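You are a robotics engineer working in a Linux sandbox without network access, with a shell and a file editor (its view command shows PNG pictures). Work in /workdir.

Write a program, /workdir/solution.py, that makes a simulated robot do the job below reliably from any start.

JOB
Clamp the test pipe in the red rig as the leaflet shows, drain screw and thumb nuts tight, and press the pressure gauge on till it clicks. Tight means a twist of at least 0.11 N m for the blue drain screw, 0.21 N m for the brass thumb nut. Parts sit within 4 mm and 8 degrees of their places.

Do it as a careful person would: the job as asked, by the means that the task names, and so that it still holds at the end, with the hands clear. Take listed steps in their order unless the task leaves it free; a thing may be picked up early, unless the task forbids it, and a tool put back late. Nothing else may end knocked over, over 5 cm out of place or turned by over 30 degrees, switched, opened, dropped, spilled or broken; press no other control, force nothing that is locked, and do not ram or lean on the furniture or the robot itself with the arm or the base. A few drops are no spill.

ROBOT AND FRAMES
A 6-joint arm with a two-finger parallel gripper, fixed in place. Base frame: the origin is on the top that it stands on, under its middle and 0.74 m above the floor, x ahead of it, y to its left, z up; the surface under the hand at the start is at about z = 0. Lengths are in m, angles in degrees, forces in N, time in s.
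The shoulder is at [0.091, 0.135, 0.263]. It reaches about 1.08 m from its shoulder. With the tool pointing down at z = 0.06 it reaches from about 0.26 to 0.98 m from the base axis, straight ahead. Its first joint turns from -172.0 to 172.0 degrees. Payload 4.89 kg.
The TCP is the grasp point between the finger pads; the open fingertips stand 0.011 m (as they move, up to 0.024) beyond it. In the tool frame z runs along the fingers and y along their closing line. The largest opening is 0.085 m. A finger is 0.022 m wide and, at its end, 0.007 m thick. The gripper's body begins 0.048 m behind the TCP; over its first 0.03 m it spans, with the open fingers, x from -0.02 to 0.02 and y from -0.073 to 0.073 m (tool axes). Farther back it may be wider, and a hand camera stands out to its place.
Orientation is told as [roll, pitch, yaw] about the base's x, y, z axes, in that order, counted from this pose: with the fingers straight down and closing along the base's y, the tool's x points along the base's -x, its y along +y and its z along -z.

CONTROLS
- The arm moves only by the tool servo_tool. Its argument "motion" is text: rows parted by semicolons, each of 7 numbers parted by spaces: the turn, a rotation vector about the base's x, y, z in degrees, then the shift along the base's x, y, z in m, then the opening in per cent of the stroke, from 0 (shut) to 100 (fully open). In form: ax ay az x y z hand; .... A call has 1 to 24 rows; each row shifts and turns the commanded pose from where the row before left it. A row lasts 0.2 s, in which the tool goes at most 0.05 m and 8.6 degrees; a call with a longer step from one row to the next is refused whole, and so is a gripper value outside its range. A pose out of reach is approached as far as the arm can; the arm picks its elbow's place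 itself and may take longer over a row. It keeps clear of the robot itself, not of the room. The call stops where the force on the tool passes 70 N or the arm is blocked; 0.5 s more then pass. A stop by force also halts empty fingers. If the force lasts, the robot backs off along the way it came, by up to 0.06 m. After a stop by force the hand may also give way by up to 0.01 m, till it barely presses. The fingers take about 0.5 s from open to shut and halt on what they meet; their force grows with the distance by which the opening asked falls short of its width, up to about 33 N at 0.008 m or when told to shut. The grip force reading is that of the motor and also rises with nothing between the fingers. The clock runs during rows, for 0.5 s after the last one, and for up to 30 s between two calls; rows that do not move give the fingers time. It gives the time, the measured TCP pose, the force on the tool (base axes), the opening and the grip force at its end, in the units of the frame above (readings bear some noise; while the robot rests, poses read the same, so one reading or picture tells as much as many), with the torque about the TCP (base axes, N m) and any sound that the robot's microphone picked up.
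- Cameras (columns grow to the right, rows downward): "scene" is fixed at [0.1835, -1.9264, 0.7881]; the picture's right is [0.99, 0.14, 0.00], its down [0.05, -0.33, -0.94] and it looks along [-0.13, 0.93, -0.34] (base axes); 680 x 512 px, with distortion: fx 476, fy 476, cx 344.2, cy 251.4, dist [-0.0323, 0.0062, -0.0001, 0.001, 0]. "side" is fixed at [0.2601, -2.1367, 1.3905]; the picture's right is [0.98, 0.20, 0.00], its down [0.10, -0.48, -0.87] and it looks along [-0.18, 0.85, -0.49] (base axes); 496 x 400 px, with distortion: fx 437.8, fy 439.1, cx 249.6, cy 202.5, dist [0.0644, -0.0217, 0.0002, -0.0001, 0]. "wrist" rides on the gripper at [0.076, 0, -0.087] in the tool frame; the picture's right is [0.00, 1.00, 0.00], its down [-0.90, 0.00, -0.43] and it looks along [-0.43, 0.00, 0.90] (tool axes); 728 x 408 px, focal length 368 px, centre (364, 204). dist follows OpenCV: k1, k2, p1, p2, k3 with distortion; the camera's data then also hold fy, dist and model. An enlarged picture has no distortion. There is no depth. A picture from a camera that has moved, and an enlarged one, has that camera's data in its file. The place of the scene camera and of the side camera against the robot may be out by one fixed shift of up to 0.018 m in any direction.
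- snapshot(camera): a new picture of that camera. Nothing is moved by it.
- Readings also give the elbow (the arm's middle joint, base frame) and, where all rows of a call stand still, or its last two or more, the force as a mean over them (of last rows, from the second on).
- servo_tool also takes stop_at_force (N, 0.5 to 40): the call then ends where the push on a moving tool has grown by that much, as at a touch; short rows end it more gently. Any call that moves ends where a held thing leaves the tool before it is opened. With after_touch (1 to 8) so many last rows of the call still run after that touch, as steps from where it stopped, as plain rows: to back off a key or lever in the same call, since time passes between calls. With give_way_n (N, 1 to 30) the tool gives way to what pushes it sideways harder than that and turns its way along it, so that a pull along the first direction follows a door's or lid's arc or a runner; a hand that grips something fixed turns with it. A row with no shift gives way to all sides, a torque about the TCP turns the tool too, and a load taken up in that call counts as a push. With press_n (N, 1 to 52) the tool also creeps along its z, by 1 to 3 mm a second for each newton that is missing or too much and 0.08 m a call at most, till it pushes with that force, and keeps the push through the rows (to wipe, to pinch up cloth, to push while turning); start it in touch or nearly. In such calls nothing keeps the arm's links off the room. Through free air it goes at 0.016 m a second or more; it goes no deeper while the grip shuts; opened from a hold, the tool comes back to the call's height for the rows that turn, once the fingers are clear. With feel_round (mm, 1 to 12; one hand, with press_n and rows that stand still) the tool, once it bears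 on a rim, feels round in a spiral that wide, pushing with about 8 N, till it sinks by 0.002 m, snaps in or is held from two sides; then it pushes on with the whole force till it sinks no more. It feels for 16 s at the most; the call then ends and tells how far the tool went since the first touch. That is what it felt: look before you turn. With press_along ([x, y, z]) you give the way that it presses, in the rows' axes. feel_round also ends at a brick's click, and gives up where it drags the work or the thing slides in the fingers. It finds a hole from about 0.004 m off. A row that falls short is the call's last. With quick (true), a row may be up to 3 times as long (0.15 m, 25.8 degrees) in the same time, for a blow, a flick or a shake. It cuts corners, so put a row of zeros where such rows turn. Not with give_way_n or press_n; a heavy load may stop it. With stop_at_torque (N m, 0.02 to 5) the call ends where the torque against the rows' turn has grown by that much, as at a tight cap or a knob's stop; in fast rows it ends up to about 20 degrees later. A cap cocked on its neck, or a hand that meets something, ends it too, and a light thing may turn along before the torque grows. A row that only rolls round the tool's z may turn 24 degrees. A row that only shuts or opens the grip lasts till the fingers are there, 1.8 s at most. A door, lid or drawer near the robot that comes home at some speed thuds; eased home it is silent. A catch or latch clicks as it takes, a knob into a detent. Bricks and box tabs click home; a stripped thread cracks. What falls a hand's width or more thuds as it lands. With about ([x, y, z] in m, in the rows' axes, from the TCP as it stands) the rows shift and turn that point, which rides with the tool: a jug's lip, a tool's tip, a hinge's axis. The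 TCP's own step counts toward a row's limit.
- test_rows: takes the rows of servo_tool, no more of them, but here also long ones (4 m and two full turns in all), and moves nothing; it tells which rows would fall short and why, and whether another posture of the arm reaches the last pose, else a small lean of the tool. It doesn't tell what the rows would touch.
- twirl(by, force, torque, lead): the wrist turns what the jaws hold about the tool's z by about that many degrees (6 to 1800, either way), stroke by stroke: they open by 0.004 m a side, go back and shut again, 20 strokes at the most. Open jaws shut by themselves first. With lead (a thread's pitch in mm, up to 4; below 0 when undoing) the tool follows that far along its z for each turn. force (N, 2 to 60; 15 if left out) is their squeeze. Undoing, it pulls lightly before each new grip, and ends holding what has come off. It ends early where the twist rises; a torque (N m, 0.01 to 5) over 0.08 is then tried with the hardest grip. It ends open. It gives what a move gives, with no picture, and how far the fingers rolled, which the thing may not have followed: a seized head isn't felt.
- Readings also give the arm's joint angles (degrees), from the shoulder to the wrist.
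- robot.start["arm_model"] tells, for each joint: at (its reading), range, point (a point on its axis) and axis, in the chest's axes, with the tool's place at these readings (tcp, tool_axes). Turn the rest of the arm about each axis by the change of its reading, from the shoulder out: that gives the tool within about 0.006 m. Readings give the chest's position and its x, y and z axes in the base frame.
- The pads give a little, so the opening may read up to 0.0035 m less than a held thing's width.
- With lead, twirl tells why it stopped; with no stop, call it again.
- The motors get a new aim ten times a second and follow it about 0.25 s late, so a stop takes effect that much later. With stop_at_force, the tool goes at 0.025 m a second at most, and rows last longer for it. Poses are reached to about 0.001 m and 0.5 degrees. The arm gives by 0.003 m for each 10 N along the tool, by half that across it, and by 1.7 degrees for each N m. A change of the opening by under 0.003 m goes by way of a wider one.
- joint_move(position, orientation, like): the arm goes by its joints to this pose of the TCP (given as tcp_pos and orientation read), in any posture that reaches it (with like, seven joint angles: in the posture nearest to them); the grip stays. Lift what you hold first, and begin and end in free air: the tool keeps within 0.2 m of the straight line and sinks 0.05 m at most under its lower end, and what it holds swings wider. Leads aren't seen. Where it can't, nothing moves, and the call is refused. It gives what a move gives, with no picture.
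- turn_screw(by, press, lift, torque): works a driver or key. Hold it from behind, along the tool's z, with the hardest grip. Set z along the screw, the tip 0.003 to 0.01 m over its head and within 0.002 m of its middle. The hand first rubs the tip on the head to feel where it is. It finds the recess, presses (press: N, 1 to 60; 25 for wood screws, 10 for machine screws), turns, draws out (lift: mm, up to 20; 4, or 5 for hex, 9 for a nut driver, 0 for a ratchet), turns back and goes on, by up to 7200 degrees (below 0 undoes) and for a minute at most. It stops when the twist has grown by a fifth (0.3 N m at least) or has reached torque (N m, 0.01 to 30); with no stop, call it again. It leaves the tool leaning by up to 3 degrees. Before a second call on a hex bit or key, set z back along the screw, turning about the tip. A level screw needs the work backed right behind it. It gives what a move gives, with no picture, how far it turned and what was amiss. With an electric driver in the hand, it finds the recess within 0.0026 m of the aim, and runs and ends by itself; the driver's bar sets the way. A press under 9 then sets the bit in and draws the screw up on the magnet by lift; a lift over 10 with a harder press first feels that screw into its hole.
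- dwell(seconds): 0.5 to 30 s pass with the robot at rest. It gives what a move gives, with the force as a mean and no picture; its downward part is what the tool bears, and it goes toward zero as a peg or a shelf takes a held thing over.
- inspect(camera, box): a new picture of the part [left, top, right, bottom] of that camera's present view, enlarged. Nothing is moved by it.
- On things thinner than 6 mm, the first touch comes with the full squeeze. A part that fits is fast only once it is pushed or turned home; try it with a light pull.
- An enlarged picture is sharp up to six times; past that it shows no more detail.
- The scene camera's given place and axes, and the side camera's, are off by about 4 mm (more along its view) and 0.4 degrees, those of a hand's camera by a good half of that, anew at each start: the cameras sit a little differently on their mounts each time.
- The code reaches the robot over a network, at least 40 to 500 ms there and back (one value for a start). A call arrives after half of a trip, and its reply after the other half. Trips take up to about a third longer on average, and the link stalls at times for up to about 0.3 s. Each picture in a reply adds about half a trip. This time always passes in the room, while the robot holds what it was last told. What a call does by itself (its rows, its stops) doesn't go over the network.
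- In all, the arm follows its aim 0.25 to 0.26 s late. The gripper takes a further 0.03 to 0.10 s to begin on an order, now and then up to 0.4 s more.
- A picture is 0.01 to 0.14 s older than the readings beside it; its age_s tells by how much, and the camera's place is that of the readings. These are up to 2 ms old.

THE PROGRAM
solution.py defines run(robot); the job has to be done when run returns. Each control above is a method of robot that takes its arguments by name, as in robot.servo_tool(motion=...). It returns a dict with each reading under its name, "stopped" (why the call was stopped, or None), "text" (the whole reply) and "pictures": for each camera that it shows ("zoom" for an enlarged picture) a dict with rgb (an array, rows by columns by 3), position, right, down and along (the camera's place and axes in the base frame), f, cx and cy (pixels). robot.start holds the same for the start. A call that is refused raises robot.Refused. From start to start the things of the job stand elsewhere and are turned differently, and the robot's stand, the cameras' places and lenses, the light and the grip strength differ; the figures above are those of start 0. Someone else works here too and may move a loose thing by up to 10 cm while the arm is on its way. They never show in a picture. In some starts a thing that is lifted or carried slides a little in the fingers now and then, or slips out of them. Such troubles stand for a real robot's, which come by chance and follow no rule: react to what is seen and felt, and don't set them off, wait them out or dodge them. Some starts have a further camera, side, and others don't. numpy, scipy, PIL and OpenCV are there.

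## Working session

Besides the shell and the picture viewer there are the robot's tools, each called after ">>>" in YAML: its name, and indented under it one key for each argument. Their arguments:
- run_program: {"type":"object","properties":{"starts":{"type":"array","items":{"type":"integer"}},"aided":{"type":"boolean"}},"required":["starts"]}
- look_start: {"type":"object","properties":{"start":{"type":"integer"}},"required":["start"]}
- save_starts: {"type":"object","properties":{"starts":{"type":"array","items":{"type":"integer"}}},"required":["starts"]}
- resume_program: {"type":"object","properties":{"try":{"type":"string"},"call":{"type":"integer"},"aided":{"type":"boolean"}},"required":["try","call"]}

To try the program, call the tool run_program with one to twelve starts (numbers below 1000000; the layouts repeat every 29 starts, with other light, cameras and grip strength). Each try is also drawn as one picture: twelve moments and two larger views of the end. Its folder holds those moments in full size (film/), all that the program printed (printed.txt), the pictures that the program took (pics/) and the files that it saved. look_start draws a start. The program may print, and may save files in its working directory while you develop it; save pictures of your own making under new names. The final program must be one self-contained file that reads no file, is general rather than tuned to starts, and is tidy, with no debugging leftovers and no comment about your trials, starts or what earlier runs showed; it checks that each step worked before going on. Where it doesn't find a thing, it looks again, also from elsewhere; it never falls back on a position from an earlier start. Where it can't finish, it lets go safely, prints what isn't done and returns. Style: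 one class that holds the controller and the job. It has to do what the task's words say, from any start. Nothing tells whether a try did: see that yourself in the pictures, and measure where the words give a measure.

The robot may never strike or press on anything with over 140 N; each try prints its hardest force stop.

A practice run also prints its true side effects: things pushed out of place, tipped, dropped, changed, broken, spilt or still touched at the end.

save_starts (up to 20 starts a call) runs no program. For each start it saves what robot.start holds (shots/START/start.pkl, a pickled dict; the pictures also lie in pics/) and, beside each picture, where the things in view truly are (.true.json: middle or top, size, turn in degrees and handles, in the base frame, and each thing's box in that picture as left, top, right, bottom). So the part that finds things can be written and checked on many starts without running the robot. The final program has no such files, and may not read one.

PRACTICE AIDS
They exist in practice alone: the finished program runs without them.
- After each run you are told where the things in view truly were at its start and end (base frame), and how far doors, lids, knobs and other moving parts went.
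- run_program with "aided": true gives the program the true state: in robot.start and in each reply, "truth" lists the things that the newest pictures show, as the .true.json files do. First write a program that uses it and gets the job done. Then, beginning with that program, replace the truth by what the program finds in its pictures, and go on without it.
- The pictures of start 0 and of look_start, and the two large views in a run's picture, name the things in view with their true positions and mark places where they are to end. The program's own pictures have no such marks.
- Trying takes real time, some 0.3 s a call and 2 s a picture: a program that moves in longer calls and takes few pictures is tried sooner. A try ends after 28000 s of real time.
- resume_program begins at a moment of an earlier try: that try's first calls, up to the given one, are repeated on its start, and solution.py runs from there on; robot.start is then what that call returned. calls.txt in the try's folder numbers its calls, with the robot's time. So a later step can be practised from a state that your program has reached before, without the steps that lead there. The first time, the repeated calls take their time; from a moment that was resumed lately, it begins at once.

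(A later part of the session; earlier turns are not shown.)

```bash
cd /workdir; sed -n 830,1230p solution.py
```

```text
EASE_IN = dict(press_n=6, give_way_n=2, press_along=[0, 0, -1])
PLAY, PATIENCE = 0.014, 3000
TROUBLES = (RuntimeError, ValueError, cv2.error)


class LeakTestJob:
    """Drives the arm through the leaflet. A step that goes amiss raises RuntimeError."""

    def __init__(self, robot):
        self.robot = robot
        self.opening, self.mount = STROKE, np.eye(4)
        self.rig, self.held, self.astray, self.latched = None, None, None, False
        self.fixed, self.loose, self.letdowns, self.lost_at = [], [], [], {}
        self.bare = np.zeros(MAP.shape[:2], bool)
        self.heights = {}
        self.read(robot.start)
        self.aim = self.tool

    # ------------------------------------------------------------ moving

    def read(self, reply):
        self.reply, self.width = reply, reply["grip_width"]
        self.tool = frame(reply["tcp_pos"],
                          Rotation.from_euler("xyz", reply["orientation"], degrees=True).as_matrix() @ DOWN)
        heard = " ".join(re.findall(r"heard: (.*)", reply["text"]))
        for sound in re.findall(r"snap|click|pop", heard):
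            self.latched = sound != "pop"

    def motion(self, rows):
        """Rows as text; those of six numbers keep the present opening."""
        rows = [[*r[:6], min(100, (r[6] if len(r) > 6 else self.opening) / STROKE * 100)] for r in rows]
        return ";".join(" ".join(f"{value:.6f}" for value in r) for r in rows)

    def send(self, rows, **options):
        """Run the rows and tell whether they came to their end."""
        try:
            self.read(self.robot.servo_tool(motion=self.motion(rows), **options))
        except self.robot.Refused as refusal:
            raise RuntimeError(f"a move was refused: {refusal}") from refusal
        done = not self.reply["stopped"] and "out of reach" not in self.reply["text"]
        self.track(rows, done and not {"press_n", "give_way_n"} & options.keys())
        if self.held and self.width < self.held.hold.width - 0.006:
            self.astray, self.held = self.held, None
            self.lost_at[self.astray.kind] = (self.tool @ np.linalg.inv(self.astray.hold.pose))[:3, 3]
            raise RuntimeError(f"the {self.astray.kind} has left the fingers")
        return done

    def track(self, rows, as_told):
        """Keep count of the commanded pose. The arm settles on that only by and by, so after
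        rows that ran as told, the measured pose corrects the count but a little."""
        aim = reduce(after, rows, self.aim)
        share = 0.25 * (np.linalg.norm(aim[:3, 3] - self.aim[:3, 3]) > 0.005) if as_told else 1
        self.aim = after(aim, share * row(aim, self.tool))

    def follow(self, poses, **options):
        for first in range(0, len(poses), 24):
            path = [self.aim, *poses[first:first + 24]]
            if not self.send([row(a, b) for a, b in zip(path, path[1:])], **options):
                return False
        return True

    def path(self, *goals, stride=0.042):
        return [pose for a, b in zip((self.aim, *goals), goals) for pose in between(a, b, stride)]

    def move(self, *goals, stride=0.042, **options):
        return self.follow(self.path(*goals, stride=stride), **options)

    def rise(self, height, **options):
        return self.move(shifted(self.aim, Z * height), **options)

    def set_fingers(self, opening):
        self.opening = opening
        self.send([STILL])

    def shortfalls(self, *goals):
        """Whether the arm would meet itself or a joint's end on the way through these poses,
        and whether it would do so in the last one."""
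        poses = self.path(*goals)
        poses = [self.aim, *poses[::-int(np.ceil(len(poses) / 24))][::-1]]
        try:
            reply = self.robot.test_rows(motion=self.motion([row(a, b) for a, b in zip(poses, poses[1:])]))
        except self.robot.Refused:
            return True, False
        short = re.findall(r"\d+", "".join(re.findall(r"would fall short: ([^(]*)", reply["text"])))
        return bool(short), str(len(poses) - 1) in short

    def travel(self, goal, *later):
        """Go up, across at the lowest height that has room, and down to the goal.

        Tells whether there is such a way, and one on to the later poses.
        """
        def climb(pose):
            count = 2 + int((height - pose[2, 3]) / 0.03)
            return [lifted(pose, z) for z in np.linspace(pose[2, 3], height, count)[1:]]

        for height in np.arange(max(self.tool[2, 3], goal[2, 3]), 0.5, 0.02):
            up, down = climb(self.aim), climb(goal)[::-1] + [goal]
            if all(map(self.can_pass, between(up[-1], down[0]))):
                on_the_way, at_the_end = self.shortfalls(*up, *down, *later)
                if at_the_end:
                    break
                if not on_the_way:
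                    if not self.move(*up, up[-1], down[0], *down):
                        raise RuntimeError("the arm was stopped on its way")
                    return True
        return False

    # ------------------------------------------------------------ room for the arm

    def chart(self, target=None):
        """Map all but the target. Where no picture has shown bare table, a holder may stand."""
        things = [(ROBOT_FOOT, np.eye(4)), *self.fixed]
        things += [(PARTS[part.kind], part.pose) for part in self.loose if part is not target]
        known = heights_of(things)
        unknown = ~self.bare & (known == 0)
        if target:
            own = heights_of([(PARTS[target.kind], target.pose)])
            unknown &= cv2.dilate(own, disc(0.002)) == 0
        unknown = cv2.morphologyEx(unknown.astype(np.uint8), cv2.MORPH_OPEN, disc(0.004))
        crowded = np.maximum(known, unknown * np.float32(CLUTTER))
        self.heights = {margin: cv2.dilate(crowded, disc(margin)) for margin in (0.002, 0.005, 0.01, 0.02)}
        self.heights[0] = cv2.dilate(known, disc(0.002))

    def headroom(self, points, margin):
        return (points[:, 2] - lookup(self.heights[margin], cells(points))).min()

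    def room(self):
        """For each cell of the map, how far it is from the nearest thing."""
        return CELL * cv2.distanceTransform((self.heights[0.002] == 0).astype(np.uint8), cv2.DIST_L2, 3)

    def arm_fits(self, tool):
        arm = arm_points(tool)
        return arm is not None and self.headroom(arm, 0.02) > 0.005

    def can_pass(self, tool):
        """Whether the arm, with what it holds, clears all that is known and any loose part."""
        points = hand_points(round(max(self.width, self.opening), 3))
        if self.held:
            points = np.vstack([points, carry(np.linalg.inv(self.held.hold.pose),
                                              PARTS[self.held.kind].edges[:, :3])])
        points = carry(tool, points)
        return (self.arm_fits(tool) and points[:, 2].min() > TALLEST_LOOSE
                and self.headroom(points, 0.02) > 0.015)

    def crowding(self, tool, width, play=PLAY):
        """The cost of gripping or letting go in that pose; infinite where it can't be done."""
        points = carry(tool, np.vstack([hand_points(width), hand_points(min(width + play, STROKE))]))
        if self.headroom(points, 0) <= 0 or not (self.arm_fits(tool) and self.arm_fits(shifted(tool, 0.1 * Z))):
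            return np.inf
        for margin, cost in ((0.02, 0), (0.01, 0.3), (0.005, 1), (0.002, 3)):
            if self.headroom(points, margin) > 0:
                return cost
        return 12 + 2 * (points[:, 2] < lookup(self.heights[0.002], cells(points))).sum() ** 0.5

    def best_seat(self, seats, hold, roll):
        """Of these poses for a part held so, the roomiest and handiest, or None.

        It is handy where the last joint is near that roll, a leaning tool points away from the
        robot, and a lying part's top points towards it.
        """
        def cost(seat):
            tool, out = seat @ hold.pose, unit((seat[:3, 3] - HUB) * (1, 1, 0))
            return (self.crowding(tool, hold.width) + abs(roll_of(tool) - roll) / 100
                    + 3 * out @ (seat[:3, 2] - tool[:3, 2]))

        best = min(seats, key=cost)
        return best if cost(best) < np.inf else None

    # ------------------------------------------------------------ looking

    def look(self):
        picture = self.robot.snapshot(camera="wrist")["pictures"]["wrist"]
        return make_view(picture, self.tool, self.width, self.mount)

    def note_bare_table(self, views):
        for view in views:
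            near = np.linalg.norm(MAP - view.pose[:3, 3], axis=2) < 0.65
            self.bare[near] |= shows_table([view], MAP[near])

    def look_at(self, spot, ways, distance):
        """A view of the spot along the first of these directions that the arm allows, or None."""
        self.opening = STROKE
        self.chart()
        for way in ways:
            poses = [camera_at(spot - distance * way, way, yaw) for yaw in range(5, 360, 15)]
            poses = [pose for pose in poses if self.can_pass(pose)]
            if poses and self.travel(min(poses, key=lambda pose: abs(roll_of(pose)))):
                view = self.look()
                self.note_bare_table([view])
                return view
        return None

    def look_over(self, spots, distance, slant=0):
        """Views of these spots from above, at that slant or as near to it as may be."""
        views = []
        for spot in spots:
            out = unit((spot - HUB) * (1, 1, 0))
            ways = [unit(np.tan(np.radians(slant + more)) * out - Z) for more in (0, 15, -15, 30, -30, 45)]
            views.append(self.look_at(spot, ways, distance))
        return [view for view in views if view]

    def locate_rig(self):
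        """A view of the rig from above, and the rig's pose in it."""
        guesses = [plate[:3, 3] for picture in self.robot.start["pictures"].values()
                   for plate in red_plates(make_view(picture))]
        guesses += [turn(Z, yaw) @ X * 0.6 for yaw in (-35, 0, 35, -70, 70, -105, 105)]
        for _ in range(14):
            spot = guesses.pop(0) * (1, 1, 0)
            pose = camera_at(spot + 0.48 * Z, -Z, np.degrees(np.arctan2(*(HUB - spot)[1::-1])))
            if arm_points(pose) is not None and self.move(pose):
                view = self.look()
                rig = find_rig(view)
                if rig is not None:
                    return view, frame((*rig[:2, 3], 0), turn(Z, heading(rig)))
                guesses[:0] = [plate[:3, 3] for plate in red_plates(view) if gap(plate, frame(spot)) > 0.05]
            if not guesses:
                break
        raise RuntimeError("the red rig is not to be found")

    def survey(self):
        """Find the rig, learn from it how the camera sits, then find the leaflet and the parts."""
        self.rise(max(0.0, 0.37 - self.tool[2, 3]))
        view, rig = self.locate_rig()
        views = [view]
        for roll in (-135, -45, 45, 135):
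            self.move(tool_at(carry(rig, (0, -0.02, 0.25)), -Z, roll))
            views.append(self.look())
        self.rig = fit(views, RIG, rig, (0.02, 0.02, 0.0001, 0.01, 0.01, 5),
                       (0.008, 0.006, 0.004, 0.003, 0.002, 0.0015, 0.001, 0.001), mount=self.mount)
        if np.median([support(view, RIG, self.rig) for view in views]) < 0.6:
            raise RuntimeError("the rig's edges don't agree between the pictures")
        self.note_bare_table(views)
        self.fixed = [(RIG, self.rig), (LEAFLET, find_leaflet(views, self.rig))]
        views += self.look_over(carry(self.rig, [(x, y, 0) for x, y in
                                                 ((-0.28, 0.1), (-0.28, -0.1), (0.28, -0.1), (0.28, 0.1))]), 0.46)
        self.fixed[1] = (LEAFLET, find_leaflet(views, self.rig))
        for kind in PARTS:
            self.remember(views, kind, fallen=False)
        for tall in ("pipe", "gauge"):
            self.find(tall)

    def at_work_place(self, spots):
        """Which spots belong to this job: round the rig, before the leaflet and the robot."""
        x, y, _ = carry(np.linalg.inv(self.rig), spots).T
        return (abs(x) < 0.58) & (abs(y + 0.03) < 0.38) & (spots[..., 0] > 0) & (np.linalg.norm(spots, axis=-1) > 0.2)

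    def on_table(self, pose):
        """Whether a pose lies well inside the bounds of the table, as far as that has been seen."""
        top = cv2.morphologyEx(self.bare.astype(np.uint8), cv2.MORPH_OPEN, disc(0.02))
        return cv2.pointPolygonTest(cv2.convexHull(cv2.findNonZero(top)), cells(pose[:3, 3]), True) * CELL > 0.008

    def remember(self, views, kind, fallen):
        """Note the parts of that kind that the views show, unless they have twice come to nothing."""
        parts = [part for part in parts_in(views, kind, self.fixed, fallen)
                 if self.at_work_place(part.pose[:3, 3]) and self.on_table(part.pose)
                 and sum(old.kind == kind and same_place(kind, old.pose, part.pose) for old in self.letdowns) < 2]
        for part in parts[:sum(step.kind == kind for step in STEPS)]:
            self.loose = [old for old in self.loose if old.kind != kind or not same_place(kind, old.pose, part.pose)]
            self.loose.append(part)

    def expect(self, part, pose):
        """Note where a part was let go."""
        part.pose, part.poses, part.views, part.score, part.searched = pose, [pose], [], 1, False
        self.loose.append(part)

    def forget(self, part):
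        self.loose = [other for other in self.loose if other is not part]

    def look_again(self, part, spot, views=()):
        """Give up what is known of a part and look for it round that spot."""
        self.forget(part)
        if not part.searched or part.kind not in self.lost_at:
            self.lost_at[part.kind] = spot
        self.look_round(part.kind, spot, views)

    def look_round(self, kind, spot, views=()):
        """Look for parts of that kind, however they lie, from two sides of a spot."""
        spots = [spot * (1, 1, 0)]
        views = [*views, *self.look_over(spots, 0.33, -12), *self.look_over(spots, 0.33, 20)]
        self.remember(views, kind, fallen=True)

    def find(self, kind):
        """The likeliest known part of that kind; if none is known, the table is searched."""
        near = self.lost_at.get(kind, self.rig[:3, 3])
        spots = carry(self.rig, [(x, y, 0) for x in (-0.5, -0.25, 0, 0.25, 0.5) for y in (-0.3, -0.1, 0.12)])
        spots = sorted(spots[self.at_work_place(spots)], key=lambda spot: np.linalg.norm(spot - near))
        for spot in [near, *spots, near, None]:
            known = [part for part in self.loose if part.kind == kind]
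            if known:
                return max(known, key=lambda part: part.score)
            if spot is not None:
                self.look_round(kind, spot)
        self.letdowns = []
        raise RuntimeError(f"no {kind} is to be found within reach")

    def confirm(self, part):
        """Fit the part anew with a picture from close by; tell whether it is still there."""
        leaning = angle(self.tool[:3, 2], -Z) > 25
        view, *_ = self.look_over([part.pose[:3, 3]] * int(leaning), 0.25) or [self.look()]
        self.note_bare_table([view])
        best = max((weigh([*part.views, view], part.kind, pose, self.fixed) for pose in part.poses),
                   key=lambda find: find.score)
        pose = fit([view], PARTS[part.kind], best.pose, (0.01, 0.01, 0.0002, 0.1, 0.1, 10), (0.003, 0.002, 0.001))
        same_shape = part.searched and support(view, PARTS[part.kind], pose) > 0.9
        if not same_shape and likeness(view, part.kind, pose) < (0.3 if part.searched else 0.65):
            self.letdowns += [part] * part.searched
            self.look_again(part, part.pose[:3, 3], [view])
            return False
        part.pose, part.poses, part.views = pose, [pose], best.views
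        return True

    def face_gauge(self, part):
        """Look at the gauge's flat faces and turn its pose so that the dial is at its front."""
        marks = {-1: 0.02, 1: 0.02}
        for side in marks:
            ways = [unit(turn(Z, swing) @ part.pose[:3, 1] * -side - Z * steep)
                    for steep in (1, 1.5) for swing in (0, -25, 25, -45, 45)]
            view = self.look_at(carry(part.pose, DIAL * Z), ways, 0.26)
            if view:
                pose = fit_lying(view, "gauge", part.pose)
                if support(view, PARTS["gauge"], pose) > 0.4:
                    marks[side] = dial_marks(view, pose, side)
                    part.views = [*part.views, view]
        if marks[1] > marks[-1]:
            part.pose = part.pose @ frame(axes=turn(Z, 180))
        part.faced = abs(marks[1] - marks[-1]) > 0.01
        if part.faced:
            part.poses = [part.pose]

    # ------------------------------------------------------------ taking a part

    def rank_holds(self, part, failed):
        """The ways to grip the part that have room, the best first."""
        self.chart(part)
        options = list(holds(part.kind, part.pose))
        for hold in options:
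            tool = part.pose @ hold.pose
            failures = sum(gap(old, tool) < 0.01 and np.linalg.norm(row(old, tool)[:3]) < 25 for old in failed)
            hold.cost += self.crowding(tool, hold.width) + 6 * failures + abs(roll_of(tool) - roll_of(self.tool)) / 400
            hold.seat, hold.may_fit = None, hold.may_fit and (part.kind != "gauge" or part.faced)
        return sorted((hold for hold in options if hold.cost < np.inf), key=lambda hold: hold.cost)

    def choose_hold(self, options, seats, roll):
        """Of the good options, one in which the part can go straight to a seat; else the best."""
        for hold in options[:40]:
            if hold.may_fit and hold.cost < options[0].cost + 6:
                hold.seat = self.best_seat(seats, hold, roll)
                hold.may_fit = hold.seat is not None
                if hold.may_fit:
                    return hold
        return options[0]

    def approach(self, part, seats, roll, failed):
        """Bring the open hand over the best grip that the arm gets to: that grip, or None."""
        options, self.opening = self.rank_holds(part, failed), STROKE
        while options:
            hold = self.choose_hold(options, seats, roll)
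            goal = part.pose @ hold.pose
            lined_up = gap(self.tool, goal) < 0.015 and np.linalg.norm(row(self.tool, goal)[:3]) < 25
            if (lined_up and not any(self.shortfalls(goal))) or self.travel(over(goal), goal):
                return hold
            options = [other for other in options if angle(other.pose[:3, 2], hold.pose[:3, 2]) > 6]
        return None

    def drag_out(self, part):
        """Press the shut fingers on a part that can't be gripped and draw it towards free table."""
        self.chart(part)
        room, body = self.room(), carry(part.pose, PARTS[part.kind].edges[:, :3])
        tops = heights_of([(PARTS[part.kind], part.pose)])

        def worth(shift):
            rubs = [lookup(self.heights[0.002], cells(body + shift * share)) > body[:, 2] for share in (0.3, 0.6, 1)]
            return np.minimum(lookup(room, cells(body + shift)) / 0.04, 1).mean() - 3 * np.mean(rubs)

        spots = carry(part.pose, [(x, 0, GRIPS[part.kind][-1][1]) for x in PRESS_AT.get(part.kind, (0,))])
        spots[:, 2] = lookup(cv2.dilate(tops, disc(0.008)), cells(spots)) + fingertip(0)
        for shift in sorted((0.05 * turn(Z, yaw) @ X for yaw in ALL_ROUND), key=worth)[:-13:-1]:
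            tools = [tool_at(spot + 0.08 * shift, -Z, roll) for spot in spots for roll in range(-150, 151, 15)]
            costs = [sum(self.crowding(shifted(tool, shift * share), 0, 0) for share in (0, 0.5, 1)) for tool in tools]
            tool = tools[np.argmin(costs)]
            if min(costs) < np.inf and self.travel(over(tool), tool, shifted(tool, shift)):
                self.set_fingers(0)
                self.move(shifted(tool, -0.006 * Z), stride=0.005, stop_at_force=4)
                self.send([STILL] * 6 + [np.r_[0, 0, 0, shift / 18]] * 18, press_n=7, give_way_n=10)
                self.rise(0.09)
                self.look_again(part, tool[:3, 3] + shift)
                return True
        return False

    def grip(self, part, hold):
        """Come down round the part and grip it; tell whether that worked."""
        goal = part.pose @ hold.pose
        self.opening = min(hold.width + PLAY, STROKE)
        self.move(shifted(goal, Z * (self.tool[2, 3] - goal[2, 3])))
        touched = not self.move(goal, stride=0.005, stop_at_force=5)
        above = self.tool[2, 3] - goal[2, 3]
        if touched and above > 0.002:
            self.rise(0.09)
            return False
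        if touched or above < -0.001:
            self.rise(max(-above, 0.002 * touched))
```

```bash
cd /workdir; sed -n 1230,1606p solution.py
```

```text
            self.rise(max(-above, 0.002 * touched))
        self.set_fingers(0)
        if abs(self.width - hold.width) > 0.0023:
            self.set_fingers(min(hold.width + PLAY, STROKE))
            self.rise(0.09)
            return False
        miss = (goal[:3, 3] - self.tool[:3, 3]) @ self.tool[:3, :3]
        hold.pose = hold.pose @ frame(-miss * (1, 0, 1))
        self.forget(part)
        self.held, part.hold = part, hold
        return True

    def lift(self):
        """Raise the gripped part gently; if something holds it back, it is left there."""
        if self.rise(0.012, stride=0.005, stop_at_force=15):
            return True
        self.loose.append(self.held)
        self.let_go()
        return False

    def let_go(self):
        self.held = None
        self.set_fingers(min(self.width + PLAY, STROKE))
        self.rise(0.07)
        self.set_fingers(STROKE)

    def measure_hold(self):
        """Fit the held part in the tool's axes: it may sit askew or have slid down."""
        view, model, hold = self.look(), PARTS[self.held.kind], self.held.hold
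        view.pose, view.tool = np.linalg.inv(self.tool) @ view.pose, np.eye(4)
        view.screens = [(fingers(self.width), view.tool)]
        slack = (0.0012, 0.0003, 0.0012, 0.5, 5 if self.held.kind == "bar" else 1.5, 0.5)
        fits = []
        for slide in np.arange(0, max(0.011, 0.4 * model.corners[:, 2].max()), 0.0027):
            pose = shifted(np.linalg.inv(hold.pose), -slide * self.tool[2, :3])
            pose = fit([view], model, pose, slack, (0.003, 0.002, 0.001, 0.001))
            fits.append((support(view, model, pose) - 0.07 * (slide > 0), pose))
        score, pose = max(fits, key=lambda entry: entry[0])
        if score > 0.45:
            hold.pose = np.linalg.inv(pose)

    def resting_places(self):
        """Poses for the held part on bare patches of the table, as upright as the hand can set it."""
        kind, hold = self.held.kind, self.held.hold
        spots = MAP[::10, ::10].reshape(-1, 3).astype(float)
        spots = spots[self.at_work_place(spots) & (spots[:, 0] > 0.25)]
        worth = (np.minimum(lookup(self.room(), cells(spots)), 0.1)
                 - 0.03 * np.linalg.norm(spots - self.tool[:3, 3], axis=1)
                 - np.maximum(abs(np.linalg.norm(spots - HUB * (1, 1, 0), axis=1) - 0.58) - 0.14, 0))
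        hinge = unit(np.cross(hold.pose[:3, 2], -Z) + 1e-3 * hold.pose[:3, 1])
        for tilt in [*range(0, RIGHTS_ITSELF.get(kind, 0) + 1, 5), *FALLEN[kind]]:
            rest = resting(PARTS[kind], turn(hinge, tilt))
            dip = -carry(rest @ hold.pose, hand_points(hold.width))[:, 2].min()
            rest = shifted(rest, Z * max(dip + 0.001, 0))
            for spot in spots[np.argsort(-worth)[:24:3]] if dip < (0.007 if tilt else 0.002) else ():
                seat = self.best_seat([frame(spot, turn(Z, yaw)) @ rest for yaw in ALL_ROUND], hold, 90)
                if seat is not None:
                    yield seat

    def set_aside(self):
        """Put the held part down where it can be gripped from above."""
        part = self.held
        self.chart()
        for seat in self.resting_places():
            if self.travel(shifted(seat @ part.hold.pose, Z * (TALLEST_LOOSE + 0.01)), seat @ part.hold.pose):
                break
        else:
            raise RuntimeError(f"there is no room to put the {part.kind} down")
        self.measure_hold()
        goal = seat @ part.hold.pose
        if not self.move(shifted(goal, 0.012 * Z), stride=0.005, stop_at_force=5):
            self.bare &= np.linalg.norm(MAP - seat[:3, 3], axis=2) > 0.06
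            self.rise(0.07)
            raise RuntimeError(f"something lies where the {part.kind} was to stand")
        self.move(shifted(goal, -0.006 * Z), stride=0.002, stop_at_force=3)
        self.let_go()
        if angle(seat[:3, 2], Z) < 1:
            self.expect(part, seat)
        else:
            self.lost_at[part.kind] = seat[:3, 3]
            self.look_round(part.kind, seat[:3, 3])

    def fetch(self, kind, seats, roll):
        """Take a part of that kind in a grip that can bring it to one of these seats."""
        failed = []
        for _ in range(14):
            part = self.find(kind)
            if kind == "gauge" and upright(part.pose) and not part.faced:
                self.face_gauge(part)
            hold = self.approach(part, seats, roll, failed)
            if hold and not self.confirm(part):
                continue
            hold = hold and len(failed) < 4 and self.approach(part, seats, roll, failed)
            if not hold and not part.searched:
                self.look_again(part, part.pose[:3, 3])
            elif not hold:
                failed = []
                if not self.drag_out(part):
                    self.forget(part)
                    self.letdowns += [part, part]
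            elif not (self.grip(part, hold) and self.lift()):
                failed.append(part.pose @ hold.pose)
            elif hold.seat is None:
                self.set_aside()
            else:
                return
        raise RuntimeError(f"the {kind} could not be gripped")

    # ------------------------------------------------------------ fitting a part

    def underside(self):
        """The height of the held part."""
        return (self.tool @ np.linalg.inv(self.held.hold.pose))[2, 3]

    def feed(self, step):
        """Line the held part up over its seat, let it slide in and tell whether it is down."""
        def at(height):
            return shifted(hold.seat @ hold.pose, Z * (height - hold.seat[2, 3]))

        def down():
            return self.latched or self.underside() < step.stop + 0.0025

        hold, push = self.held.hold, 4 if step.kind == "washer" else 8
        if gap(self.tool, at(0)) < 0.01 and self.underside() < step.entry:
            return down()
        self.latched = False
        if not self.travel(at(step.entry + 0.022)):
            raise RuntimeError(f"there is no way to bring the {step.kind} to the rig")
        self.measure_hold()
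        self.move(at(step.entry + 0.018), at(step.stop - 0.003), stride=0.003, stop_at_force=push)
        if not down():
            self.send([STILL] * 12, **EASE_IN)
        if not down() and step.kind != "screw" and self.underside() > step.entry - 0.003:
            self.send([STILL] * 12, press_n=8, feel_round=3, press_along=[0, 0, -1])
        if not down() and self.underside() < step.entry - 0.003:
            self.rise(step.stop - 0.003 - self.underside(), stride=0.003, stop_at_force=push)
            if not down():
                self.send([STILL] * 18, **EASE_IN)
        return down() or self.underside() < step.stop + SLIDES_DOWN.get(step.kind, 0)

    def back_off(self, step, trouble):
        self.send([STILL] * 4, give_way_n=1)
        self.rise(step.entry + 0.022 - self.underside(), stride=0.01)
        self.held.hold.seat = None
        raise RuntimeError(f"the {step.kind} {trouble}")

    def press_on(self, step):
        """Press the gauge down till it clicks."""
        for force in (10, 15, 20, 28):
            if self.latched:
                return
            self.send([STILL] * 10, press_n=force, give_way_n=2, press_along=[0, 0, -1])
        if not self.latched:
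            self.back_off(step, "doesn't click on")

    def sight(self, kind, poses, play=1.0):
        """The part's pose, if a picture from here or from elsewhere shows it near one of these."""
        model, slack = PARTS[kind], play * np.array([0.001, 0.001, 0.001, 1, 1, 3])
        for side in (None, 0, 120, 240):
            ways = [unit(turn(Z, (side or 0) + swing) @ self.rig[:3, 1] - 2 * Z) for swing in (0, -30, 30)]
            view = self.look() if side is None else self.look_at(poses[0][:3, 3], ways, 0.24)
            fits = [fit([view], model, pose, slack, (0.003, 0.002, 0.001), self.fixed) for pose in poses if view]
            scores = [support(view, model, fitted, self.fixed) * (np.linalg.norm(row(pose, fitted)[3:]) < 0.0035 * play)
                      for pose, fitted in zip(poses, fits)]
            if max(scores, default=0) > 0.45:
                return fits[np.argmax(scores)]
        return None

    def regain(self, step):
        """A part that went astray over its seat may be in or on it: if so, grip it there and
        draw it out, unless it is fast."""
        part, seat = self.astray, self.astray and self.astray.hold.seat
        if seat is None or gap(seat, frame(self.lost_at[part.kind])) > 0.03:
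            return False
        self.set_fingers(min(part.hold.width + PLAY, STROKE))
        self.rise(max(0.0, step.entry + 0.05 - (self.tool @ np.linalg.inv(part.hold.pose))[2, 3]))
        self.set_fingers(STROKE)
        heights = np.arange(step.stop, step.entry + 0.002, 0.005)
        pose = self.sight(step.kind, [shifted(seat, Z * (z - seat[2, 3])) for z in heights], 2.5)
        if pose is None:
            return False
        part.pose, goal = pose, pose @ part.hold.pose
        if not (self.travel(over(goal), goal) and self.grip(part, part.hold)):
            return False
        self.rise(step.entry + 0.012 - self.underside(), stride=0.005, stop_at_force=10)
        return True

    def fit_part(self, step):
        """Bring a part to its place; a threaded one is started and turned part of the way."""
        place = carry(self.rig, step.place)
        if step.kind in RESTS_ON:
            place[:2] = next(pose for model, pose in self.fixed if model is PARTS[RESTS_ON[step.kind]])[:2, 3]
        self.chart()
        if self.held and self.held.hold.seat is None:
            self.set_aside()
        if not self.held and not self.regain(step):
            self.fetch(step.kind, [frame(place, self.rig[:3, :3] @ turn(Z, yaw)) for yaw in step.yaws],
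                       self.turning_range(step)[0] if step.kind in TWISTS else 0)
        self.chart()
        part, seat, self.astray = self.held, self.held.hold.seat, None
        down = self.feed(step)
        if step.kind in TWISTS:
            self.start_thread(step)
            self.run_down(step, FREE_TURNS * 360)
            self.let_go()
            self.fixed.append((PARTS[step.kind], shifted(seat, 0.004 * Z)))
            return
        if step.kind == "gauge":
            self.press_on(step)
        elif not down:
            self.back_off(step, "doesn't slide in")
        self.let_go()
        pose = self.sight(step.kind, [seat])
        if pose is None or (step.kind == "gauge" and not self.latched):
            self.astray, self.lost_at[step.kind] = part, seat[:3, 3]
            raise RuntimeError(f"the {step.kind} doesn't sit right")
        self.fixed.append((PARTS[step.kind], pose))

    # ------------------------------------------------------------ threads

    def turning_pose(self, step, roll):
        """The tool's pose over a threaded part that is home."""
        width, middle, depth, *_ = GRIPS[step.kind][0]
        return tool_at(carry(self.rig, step.place + Z * (middle - depth + fingertip(width))), -Z, roll)

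    def turning_range(self, step):
        """The longest range of rolls in which the hand can turn a threaded part."""
        def free(roll):
            return self.crowding(self.turning_pose(step, roll), GRIPS[step.kind][0][0]) <= 1

        rolls = max((list(run) for ok, run in groupby(range(-165, 166, 5), free) if ok), key=len, default=[0])
        if rolls[-1] - rolls[0] < 60:
            raise RuntimeError(f"the hand has no room to turn the {step.kind}")
        return rolls[0], rolls[-1]

    def roll_rows(self, degrees, pace, lead=0.0):
        """Rows that turn the tool clockwise about its own axis."""
        count, way = max(1, int(np.ceil(abs(degrees) / pace))), self.aim[:3, 2]
        return [np.concatenate([way * degrees, way * lead * degrees / 360]) / count] * count

    def regrip(self, step, roll, squeeze):
        """Open, roll back and grip a threaded part anew, centred on its axis."""
        width, goal = GRIPS[step.kind][0][0], self.turning_pose(step, roll)
        self.held = None
        self.set_fingers(width + 0.012)
        if angle(self.tool[:3, 2], -Z) > 3 or np.linalg.norm(goal[:3, 3] - self.tool[:3, 3]) > 0.012:
            near = self.turning_pose(step, np.clip(roll_of(self.tool), *self.turning_range(step)))
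            if not (self.travel(shifted(near, 0.025 * Z)) and self.move(near, stride=0.005, stop_at_force=8)):
                raise RuntimeError(f"the fingers don't get round the {step.kind}")
        back = roll - roll_of(self.aim)
        centring = row(self.aim @ frame(axes=turn(Z, back)), goal)
        rows = [[*r, self.opening] for r in [*self.roll_rows(back, 23), centring, STILL]]
        self.opening = width - squeeze
        self.send(rows + [STILL])
        if abs(self.width - width) > 0.004:
            self.let_go()
            raise RuntimeError(f"the {step.kind} is not between the fingers")

    def is_fast(self):
        """Whether the gripped part stands a light pull."""
        self.rise(0.0005)
        return not self.rise(0.006, stride=0.001, stop_at_force=5)

    def start_thread(self, step):
        """Turn the gripped part about its own axis, pressing lightly, till the thread holds it."""
        low, high = self.turning_range(step)
        axis, width = frame(carry(self.rig, step.place)), GRIPS[step.kind][0][0]
        for _ in range(4):
            poses = [axis @ frame(axes=turn(Z, -roll)) @ np.linalg.inv(axis) @ self.tool
                     for roll in np.arange(7, min(high - roll_of(self.tool), 168), 7)]
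            self.follow(list(takewhile(lambda pose: self.crowding(pose, width) <= 3, poses)),
                        press_n=4, press_along=[0, 0, -1])
            on_top = self.held and self.underside() > step.stop + 0.0025
            if self.is_fast():
                return
            if on_top:
                self.back_off(step, "doesn't enter its thread")
            self.rise(-0.009, stride=0.002, stop_at_force=4)
            self.regrip(step, low, 0.02)
        raise RuntimeError(f"the thread doesn't take the {step.kind}")

    def run_down(self, step, degrees):
        """Turn a part so far in a light grip; tell whether it met resistance on the way."""
        low, high = self.turning_range(step)
        count = int(np.ceil(degrees / (high - low)))
        for _ in range(count):
            self.regrip(step, low, 0.005)
            self.send(self.roll_rows(degrees / count, 23, PITCH), stop_at_torque=0.1)
            if "torque" in (self.reply["stopped"] or ""):
                return True
        return False

    def twist(self, step):
        """Turn a part on in a hard grip; the torque that it then stands, or 0 if it turns freely."""
        low, high = self.turning_range(step)
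        self.regrip(step, low, 0.02)
        stroke = self.roll_rows(min(high - low - 40, 96), 4, PITCH)
        if self.send(stroke, stop_at_torque=0.8 * TWISTS[step.kind]):
            return 0.0
        readings = [0.0]
        for _ in range(12):
            self.send(self.roll_rows(3, 1.5))
            readings.append(self.reply["wrist_torque"][2])
            if readings[-1] > TWISTS[step.kind]:
                self.read(self.robot.dwell(seconds=0.5))
                readings.append(self.reply["wrist_torque"][2])
            torque = np.mean(sorted(readings)[-2:])
            if torque > TWISTS[step.kind]:
                break
        return torque

    def tighten(self, steps):
        """Bring threaded parts home by turns, so that the bar stays level, and twist them tight."""
        kind = steps[0].kind
        self.fixed = [thing for thing in self.fixed if thing[0] is not PARTS[kind]]
        self.chart()
        snug = [False] * len(steps)
        for _ in range(8):
            snug = [done or self.run_down(step, 320) for step, done in zip(steps, snug)]
        torques = [0.0] * (len(steps) + 1)
        for step in steps * 10:
            torques = [*torques[1:], self.twist(step)]
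            if min(torques) > TWISTS[kind]:
                break
        if min(torques) < TIGHT[kind] + 0.015:
            raise RuntimeError(f"the {kind} doesn't get tight")
        self.let_go()
        seats = [frame(carry(self.rig, step.place)) for step in steps]
        if any(self.sight(kind, [seat]) is None for seat in seats):
            raise RuntimeError(f"the {kind} is not all the way down")
        self.fixed += [(PARTS[kind], seat) for seat in seats]
        print(f"{kind}: tight at", " and ".join(f"{torque:.2f}" for torque in torques[1:]), "N m")

    # ------------------------------------------------------------ the whole job

    def insist(self, action, *arguments, tries=8):
        """Do something anew when it goes amiss, so many times at most."""
        for tries_left in reversed(range(tries)):
            try:
                return action(*arguments)
            except TROUBLES as trouble:
                if not tries_left or self.reply["t"] > PATIENCE:
                    raise
                print(f"Trying again, as {trouble}.")

    def stand_down(self):
        """Put down what the hand still holds and lift the open hand clear."""
        try:
            if self.held:
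                self.set_aside()
        except RuntimeError:
            self.rise(-self.tool[2, 3], stride=0.005, stop_at_force=4)
        self.held = None
        self.set_fingers(min(self.width + PLAY, STROKE))
        self.move(lifted(self.tool, max(self.tool[2, 3], 0.33)))

    def run(self):
        todo = [list(steps) for _, steps in groupby(STEPS, lambda step: step.kind)]
        try:
            self.insist(self.survey, tries=2)
            while todo:
                for step in todo[0]:
                    self.insist(self.fit_part, step)
                if todo[0][0].kind in TWISTS:
                    self.insist(self.tighten, todo[0], tries=3)
                todo.pop(0)
            print("The pipe is clamped and the gauge is on.")
        except TROUBLES as trouble:
            print(f"Stopped, as {trouble}. Not done: {', '.join(steps[0].kind for steps in todo)}.")
        try:
            self.insist(self.stand_down, tries=2)
        except TROUBLES as trouble:
            print(f"The hand is not clear, as {trouble}.")


def run(robot):
    LeakTestJob(robot).run()
```

```bash
cd /workdir; cat /tmp/u.py | head -70; grep -n -i -E "confirm|look_round|remember|gauge" runs/037_start26/log.txt | cut -c1-220 | head -50; sed -n 1,157p src/z_dev.py | head -120
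```

```text
exec(open('/tmp/v.py').read())
import json,os,re
def upic(run,n,mount=np.eye(4)):
    j=json.load(open(f'/workdir/runs/{run}/pics/{n:03d}_wrist.json')); j['rgb']=cv2.imread(f'/workdir/runs/{run}/pics/{n:03d}_wrist.png')[:,:,::-1].copy()
    A=np.array([j[k] for k in('right','down','along')]).T; Rt=A@np.array([[0,1,0],[-0.9018,0,-0.4321],[-0.4321,0,0.9018]]); 
    tool=frame(np.array(j['position'])-Rt@CAMERA,Rotation.from_matrix(Rt).as_matrix()); return j,make_view(j,tool,0.085,mount)
def unums(run): return sorted(int(f.split('_')[0]) for f in os.listdir(f'/workdir/runs/{run}/pics') if f.endswith('wrist.png'))
def lab(im,t):
    im=im.copy(); cv2.putText(im,str(t),(5,25),0,0.8,(255,255,0),2); return im
def usurvey(run):
    f=f'/tmp/us_{run}.pkl'
    if os.path.exists(f): return pickle.load(open(f,'rb'))
    N=[n for n in unums(run) if n>0]; mount=np.eye(4)
    for k,n in enumerate(N):
        v=upic(run,n)[1]; rig=find_rig(v)
        if rig is not None: break
    rig=frame((*rig[:2,3],0),turn(Z,heading(rig)))
    views=[v]+[upic(run,n)[1] for n in N[k+1:k+5]]
    rig=fit(views,RIG,rig,(0.02,0.02,0.0001,0.01,0.01,5),(0.008,0.006,0.004,0.003,0.002,0.0015,0.001,0.001),mount=mount)
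    views+=[upic(run,n,mount)[1] for n in N[k+5:k+9]]
    out=(rig,mount,find_leaflet(views,rig)); pickle.dump(out,open(f,'wb')); return out
def ufixed(run,upto):
    rig,mount,leaf=usurvey(run)
    return [(RIG,rig),(LEAFLET,leaf)]+[(PARTS[s.kind],frame(carry(rig,s.place),rig[:3,:3])) for s in STEPS[:upto]]
def say(p): return '%s y%.0f t%.0f'%((p[:3,3]*1e3).round(1),heading(p),angle(p[:3,2],Z))
def ujob(run,upto,nmax):
    rig,mount,leaf=usurvey(run)
    job=LeakTestJob(SimpleNamespace(start=pickle.load(open('/workdir/shots/0/start.pkl','rb')))); job.rig=rig; job.mount=mount; job.fixed=ufixed(run,upto)
    N=[n for n in unums(run) if 0<n<=nmax]; vs=[upic(run,n,mount)[1] for n in N]; job.note_bare_table(vs); job.tool=job.aim=vs[-1].tool
    return job,vs
31:      {kind=gauge pose=(543.0 -594.6 0.0)y14 t0.0 score=0.691 faced=False}
40:..confirm {kind=screw pose=(432.2 -507.9 0.0)y-0 t0.0 score=0.653 faced=False}
41:    #27 look 9 confirm
42:..=> confirm True {kind=screw pose=(432.0 -507.7 0.0)y-1 t0.0 score=0.653 faced=False} TRUE [('(433.0 -508.0 0.5)', 142.0, 0)] cpu22
151:..confirm {kind=seal pose=(183.6 -446.8 0.0)y1 t0.0 score=0.884 faced=False}
152:    #104 look 12 confirm
153:..=> confirm True {kind=seal pose=(183.5 -446.7 -0.0)y2 t0.0 score=0.884 faced=False} TRUE [('(184.0 -447.0 0.0)', 171.0, 0)] cpu26
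187:..confirm {kind=pipe pose=(103.4 -528.1 0.0)y-4 t0.0 score=0.696 faced=False}
188:    #122 look 15 confirm
189:..=> confirm True {kind=pipe pose=(103.6 -527.9 -0.0)y-4 t0.0 score=0.696 faced=False} TRUE [('(104.0 -528.0 0.0)', 100.0, 0)] cpu29
221:..confirm {kind=plug pose=(388.9 -361.6 0.0)y1 t0.0 score=0.612 faced=False}
222:    #138 look 18 confirm
223:..=> confirm True {kind=plug pose=(388.6 -361.3 0.0)y1 t0.0 score=0.612 faced=False} TRUE [('(389.0 -361.0 0.0)', -144.0, 0)] cpu32
255:..confirm {kind=bar pose=(497.6 -841.0 3.1)y173 t2.3 score=0.612 faced=False}
256:    #154 look 21 confirm
257:..=> confirm True {kind=bar pose=(497.5 -841.3 0.3)y173 t0.7 score=0.612 faced=False} TRUE [('(498.0 -841.0 0.0)', -7.0, 0)] cpu35
289:..confirm {kind=washer pose=(448.6 -704.4 0.0)y1 t0.0 score=0.842 faced=False}
290:    #170 look 24 confirm
291:..=> confirm True {kind=washer pose=(448.5 -704.1 -0.0)y1 t0.0 score=0.842 faced=False} TRUE [('(449.0 -704.0 0.0)', -138.0, 0), ('(431.0 -764.0 0.0)', -89.0, 0)] cpu37
323:..confirm {kind=washer pose=(430.6 -764.4 0.0)y-1 t0.0 score=0.784 faced=False}
324:    #186 look 27 confirm
325:..=> confirm True {kind=washer pose=(430.4 -764.2 0.0)y-2 t0.0 score=0.784 faced=False} TRUE [('(355.0 -511.0 124.0)', -176.0, 0), ('(431.0 -764.0 0.0)', -89.0, 0)] cpu40
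358:..confirm {kind=nut pose=(324.3 -430.7 0.0)y-0 t0.0 score=0.857 faced=False}
359:    #203 look 30 confirm
360:..=> confirm True {kind=nut pose=(324.4 -430.5 -0.0)y-2 t0.0 score=0.857 faced=False} TRUE [('(665.0 -844.0 0.0)', 73.0, 0), ('(325.0 -431.0 0.0)', -27.0, 0)] cpu42
383:..confirm {kind=nut pose=(663.5 -843.8 0.0)y1 t0.0 score=0.698 faced=False}
387:..=> confirm True {kind=nut pose=(663.9 -843.6 -0.0)y1 t0.0 score=0.698 faced=False} TRUE [('(665.0 -844.0 0.0)', 73.0, 0), ('(441.0 -379.0 8.0)', -97.0, 180)] cpu44
413:..confirm {kind=nut pose=(260.0 -690.0 0.0)y-10 t0.0 score=1 faced=False}
414:    #235 look 33 confirm
415:..=> confirm True {kind=nut pose=(260.0 -691.7 -0.0)y-10 t0.0 score=1 faced=False} TRUE [('(261.0 -691.0 0.0)', 62.0, 0), ('(441.0 -379.0 8.0)', -97.0, 180)] cpu47
463:..look_round nut (324.1 -430.8 164.1)
469:..=> look_round None {kind=nut pose=(440.2 -379.3 15.8)y180 t180.0 score=0.652 faced=False}[180, 0] TRUE [('(355.0 -510.0 134.0)', 23.0, 0), ('(441.0 -379.0 8.0)', -97.0, 180)] cpu53
473:..confirm {kind=nut pose=(440.2 -379.3 15.8)y180 t180.0 score=0.652 faced=False}
477:..=> confirm True {kind=nut pose=(440.8 -379.4 15.8)y180 t180.0 score=0.652 faced=False} TRUE [('(355.0 -510.0 134.0)', 23.0, 0), ('(441.0 -379.0 8.0)', -97.0, 180)] cpu55
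502:...look_round nut (260.0 -690.0 17.8)
507:...=> look_round None {kind=nut pose=(267.6 -692.5 0.0)y1 t0.0 score=0.677 faced=False}[0, 178] TRUE [('(355.0 -510.0 134.0)', 23.0, 0), ('(268.0 -693.0 0.0)', -100.0, 0)] cpu59
511:..confirm {kind=nut pose=(267.6 -692.5 0.0)y1 t0.0 score=0.677 faced=False}
512:    #302 look 41 confirm
513:..=> confirm True {kind=nut pose=(267.6 -692.3 -0.0)y1 t0.0 score=0.677 faced=False} TRUE [('(355.0 -510.0 134.0)', 23.0, 0), ('(268.0 -693.0 0.0)', -100.0, 0)] cpu60
710:fit_part {kind=gauge}
711:.regain {kind=gauge}
713:.fetch gauge [1] 0
714:..face_gauge {kind=gauge pose=(543.0 -594.6 0.0)y14 t0.0 score=0.691 faced=False}
721:..=> face_gauge None {kind=gauge pose=(543.0 -594.6 0.0)y-166 t0.0 score=0.691 faced=True} cpu66
722:..approach {kind=gauge pose=(543.0 -594.6 0.0)y-166 t0.0 score=0.691 faced=True} [1] 0 [0]
725:..confirm {kind=gauge pose=(543.0 -594.6 0.0)y-166 t0.0 score=0.691 faced=True}
726:    #476 look 47 confirm
727:..=> confirm True {kind=gauge pose=(542.7 -594.7 -0.0)y-167 t0.0 score=0.691 faced=True} TRUE [('(544.0 -595.0 0.5)', -167.0, 0)] cpu67
728:..approach {kind=gauge pose=(542.7 -594.7 -0.0)y-167 t0.0 score=0.691 faced=True} [1] 0 [0]
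730:..grip {kind=gauge pose=(542.7 -594.7 -0.0)y-167 t0.0 score=0.691 faced=True} {pose=(0.0 0.0 63.6)y180 t180.0 width=0.024 cost=0.002}


# ================================================================ development hooks
import pickle, time, traceback, re
np.set_printoptions(precision=4, suppress=True, linewidth=200)
LOG = open("log.txt", "w"); REC = []; T0 = time.process_time()
def dlog(*a): print(*a, file=LOG, flush=True)
def mm(v): return "(" + " ".join("%.1f" % (1e3 * x) for x in v) + ")"
NAMES = {'blue drain screw':'screw','black seal':'seal','test pipe':'pipe','orange plug':'plug','clamp bar':'bar','black washer':'washer','brass thumb nut':'nut','pressure gauge':'gauge','leaflet':'leaflet'}
def tell(x):
    if isinstance(x, np.ndarray): return mm(x[:3, 3]) + "y%.0f t%.1f" % (heading(x), angle(x[:3, 2], Z)) if x.shape == (4, 4) else mm(x) if x.shape == (3,) else "arr"
    if isinstance(x, SimpleNamespace): return "{" + " ".join(k + "=" + tell(v) for k, v in vars(x).items() if k in ("kind", "pose", "score", "cost", "faced", "width") and not hasattr(x, "image")) + "}"
    if isinstance(x, float): return "%.3f" % x
    if isinstance(x, (list, dict, range)): return "[%d]" % len(x)
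    return str(x)
class Spy:
    def __init__(s, robot): s.r = robot; s.n = 0; s.start = robot.start; s.Refused = robot.Refused; s.truth = None; s.job = None
    def __getattr__(s, name):
        def call(**k):
            s.n += 1
            if s.job and (s.job.reply["t"] > 2200 or s.n > 1500): raise SystemError("dev limit")
            try: d = getattr(s.r, name)(**k)
            except Exception as e: dlog("    #%d REFUSED" % s.n, name, e, k); raise
            opts = {a: b for a, b in k.items() if a != "motion"}
            if name in ("snapshot", "inspect"): s.truth = d.get("truth"); s.pic = list(d["pictures"].values())[0]
            elif name == "test_rows":
                if "would fall short" in d or s.n < 12: dlog("    #%d test" % s.n, d["text"][:300].replace("\n", " "))
            else:
                extra = [l[:260] for l in d["text"].split("\n") if l and not re.match(r"(t|tcp_pos|orientation|force|mean force|wrist_torque|grip_width|gripper_force|joint angles|elbow|chest \w+|stops so far|truth|joints allow[^:]*):", l)]
                h = s.job.held if s.job else None; u = ""
                if h: u = "u%.1f" % (1e3 * (frame(d["tcp_pos"], Rotation.from_euler("xyz", d["orientation"], degrees=True).as_matrix() @ DOWN) @ np.linalg.inv(h.hold.pose))[2, 3])
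                dlog("    #%d t%.0f %s%s" % (s.n, d["t"], name[:5], k["motion"].count(";") + 1 if "motion" in k else ""), opts or "", mm(d["tcp_pos"]), u, "o", d["orientation"], "j", d["joint angles"][-1], "F", d.get("mean force", d["force"]), "T", d["wrist_torque"], "w%.1f g%.0f" % (1e3 * d["grip_width"], d["gripper_force"]), *extra)
            return d
        return call
DEPTH = [0]
def traced(name):
    plain = getattr(LeakTestJob, name)
    def hooked(self, *a, **k):
        dlog("." * DEPTH[0] + name, *map(tell, a)); DEPTH[0] += 1
        try: out = plain(self, *a, **k)
        except Exception as e: dlog("." * DEPTH[0] + "!!", name, repr(e)); raise
        finally: DEPTH[0] -= 1
        more = ""
        if name in ("confirm", "face_gauge"): more = tell(a[0])
        if name == "measure_hold": more = "in tool %s tilt %.1f was %s" % (mm(np.linalg.inv(self.held.hold.pose)[:3, 3]), np.degrees(np.arcsin(self.held.hold.pose[2, 0])), mm(np.linalg.inv(REC[-1]["held"][1])[:3, 3])) + " base " + tell(self.tool @ np.linalg.inv(self.held.hold.pose))
        if name == "approach": more = "NONE" if out is None else "direct" if out.seat is not None else "aside"
        if name == "sight" and out is None: more = "NONE"
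        if name == "survey": more = "\n".join("      " + tell(p) for p in self.loose)
        if name == "look_round": more = " ".join(tell(p) + str([round(angle(q[:3, 2], Z)) for q in p.poses]) for p in self.loose if p.kind == a[0])
        if name == "survey": more += "\n rig " + tell(self.rig) + " leaflet " + tell(self.fixed[1][1]) + " mount " + mm(self.mount[:3, 3])
        if name in ("confirm", "measure_hold", "sight", "look_round") and self.robot.truth:
            kind = self.held.kind if name == "measure_hold" else a[0] if name in ("look_round", "sight") else a[0].kind
            more += " TRUE " + str([(mm(np.array(t["centre"]) - [0, 0, t["size"][2] / 2 * (t["tilt"] < 30)]), t["yaw"], t["tilt"]) for t in self.robot.truth if NAMES.get(t["name"]) == kind])
        if out is not None or more: dlog("." * DEPTH[0] + "=>", name, tell(out), more, "cpu%.0f" % (time.process_time() - T0))
        return out
    setattr(LeakTestJob, name, hooked)
for _n in "survey look_round back_off confirm face_gauge approach drag_out grip lift regain measure_hold set_aside fetch feed start_thread run_down is_fast tighten press_on sight fit_part twist let_go".split():
    if hasattr(LeakTestJob, _n): traced(_n)
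_look = LeakTestJob.look
def _looked(self, *a, **k):
    view = _look(self, *a, **k); P = self.robot.pic; import sys
    REC.append(dict(tag=sys._getframe(1).f_code.co_name, pic=dict(P, rgb=cv2.imencode(".png", P["rgb"])[1]), tool=self.tool, w=self.width, truth=self.robot.truth, call=self.robot.n,
                    held=self.held and (self.held.kind, self.held.hold.pose.copy()), nfixed=len(self.fixed), loose=[(p.kind, p.pose.copy()) for p in self.loose], kind=getattr(self, "dev_kind", None)))
    dlog("    #%d look %d %s" % (self.robot.n, len(REC) - 1, REC[-1]["tag"])); return view
LeakTestJob.look = _looked
def run(robot):
    spy = Spy(robot); job = spy.job = LeakTestJob(spy)
    try: (LeakTestJob.run if MODE == "job" else globals()[MODE + "_test"])(job)
    except Exception: print(traceback.format_exc())
    names = {id(m): k for k, m in dict(PARTS, rig=RIG, leaflet=LEAFLET).items()}
    pickle.dump(dict(rec=REC, mount=job.mount, rig=job.rig, fixed=[(names.get(id(m)), p) for m, p in job.fixed], truth=robot.start.get("truth")), open("rec.pkl", "wb"))
    print("calls", spy.n, "pictures", len(REC), "t", job.reply["t"], "cpu %.0f" % (time.process_time() - T0), "MB", __import__("resource").getrusage(0).ru_maxrss >> 10)

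MODE = "job"
RNG = np.random.default_rng()
def let_fall(self):
    kind = self.held.kind; dlog("DROP", kind)
    self.rise(0.09)
    to = unit((self.rig[:3, 3] - self.tool[:3, 3]) * (1, 1, 0))
    tip = RNG.uniform(0, 15) if kind not in ("screw", "pipe") else RNG.uniform(10, 40)
    for _ in range(30):
        goal = frame(self.tool[:3, 3] + Z * RNG.uniform(0, 0.09) + to * RNG.uniform(-0.02, 0.03), turn(turn(Z, RNG.uniform(0, 360)) @ X, tip) @ self.tool[:3, :3])
        if self.can_pass(goal): self.move(goal); break
    self.held = None; self.opening = min(self.width + 0.02, STROKE)
    self.send([np.r_[0, 0, 0, to * 0.025]] * 2); self.lost_at[kind] = self.tool[:3, 3]
def drop_test(self):
    self.survey()
    for kind, how in [("bar", "drag"), ("pipe", "drop"), ("screw", "drop"), ("screw", "drag"), ("washer", "drag"), ("gauge", "drop"), ("bar", "drop")]:
        self.dev_kind = kind; step = [s for s in STEPS if s.kind == kind][0]
        seats = [frame(carry(self.rig, step.place), self.rig[:3, :3] @ turn(Z, yaw)) for yaw in step.yaws]
        dlog("CASE", kind, how)
        try:
            if how == "drop":
                self.fetch(kind, seats, 0); let_fall(self)
                if kind == "pipe": self.drag_out(self.find(kind))
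            else:
                self.drag_out(self.find(kind))
            self.fetch(kind, seats, 0); dlog("RECOVERED", kind); self.set_aside()
        except RuntimeError as e:
            dlog("FAILED", kind, e); print("FAILED", kind, e)
            self.held = None; self.set_fingers(STROKE); self.rise(0.05)
def seat_test(self):
    plain = LeakTestJob.measure_hold; done = set()
    def hooked(self):
        plain(self); import sys
        hold = self.held.hold
        if hold.seat is not None and (self.held.kind, len(self.fixed)) not in done and RNG.random() < 0.8:
            done.add((self.held.kind, len(self.fixed))); dlog("DROP", self.held.kind)
            goal = hold.seat @ hold.pose
            self.move(frame(np.r_[goal[:2, 3] + RNG.normal(0, 0.001, 2), self.tool[2, 3] - RNG.uniform(0, 0.016)], goal[:3, :3]))
            self.send([np.r_[STILL, hold.width + 0.012], np.r_[STILL, hold.width + 0.012], np.r_[0, 0, 0, 0, 0, 0.03, hold.width + 0.012]])
            self.send([STILL] * 4)
    LeakTestJob.measure_hold = hooked
    self.run()
def topple(self, kind):
    dlog("DROP", kind); self.chart(); hold = self.held.hold
    spots = MAP[::10, ::10].reshape(-1, 3).astype(float)
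    spots = spots[self.at_work_place(spots) & (spots[:, 0] > 0.25)]
    worth = np.minimum(lookup(self.room(), cells(spots)), 0.1) - np.maximum(abs(np.linalg.norm(spots - HUB * (1, 1, 0), axis=1) - 0.58) - 0.1, 0)
    for _ in range(60):
```

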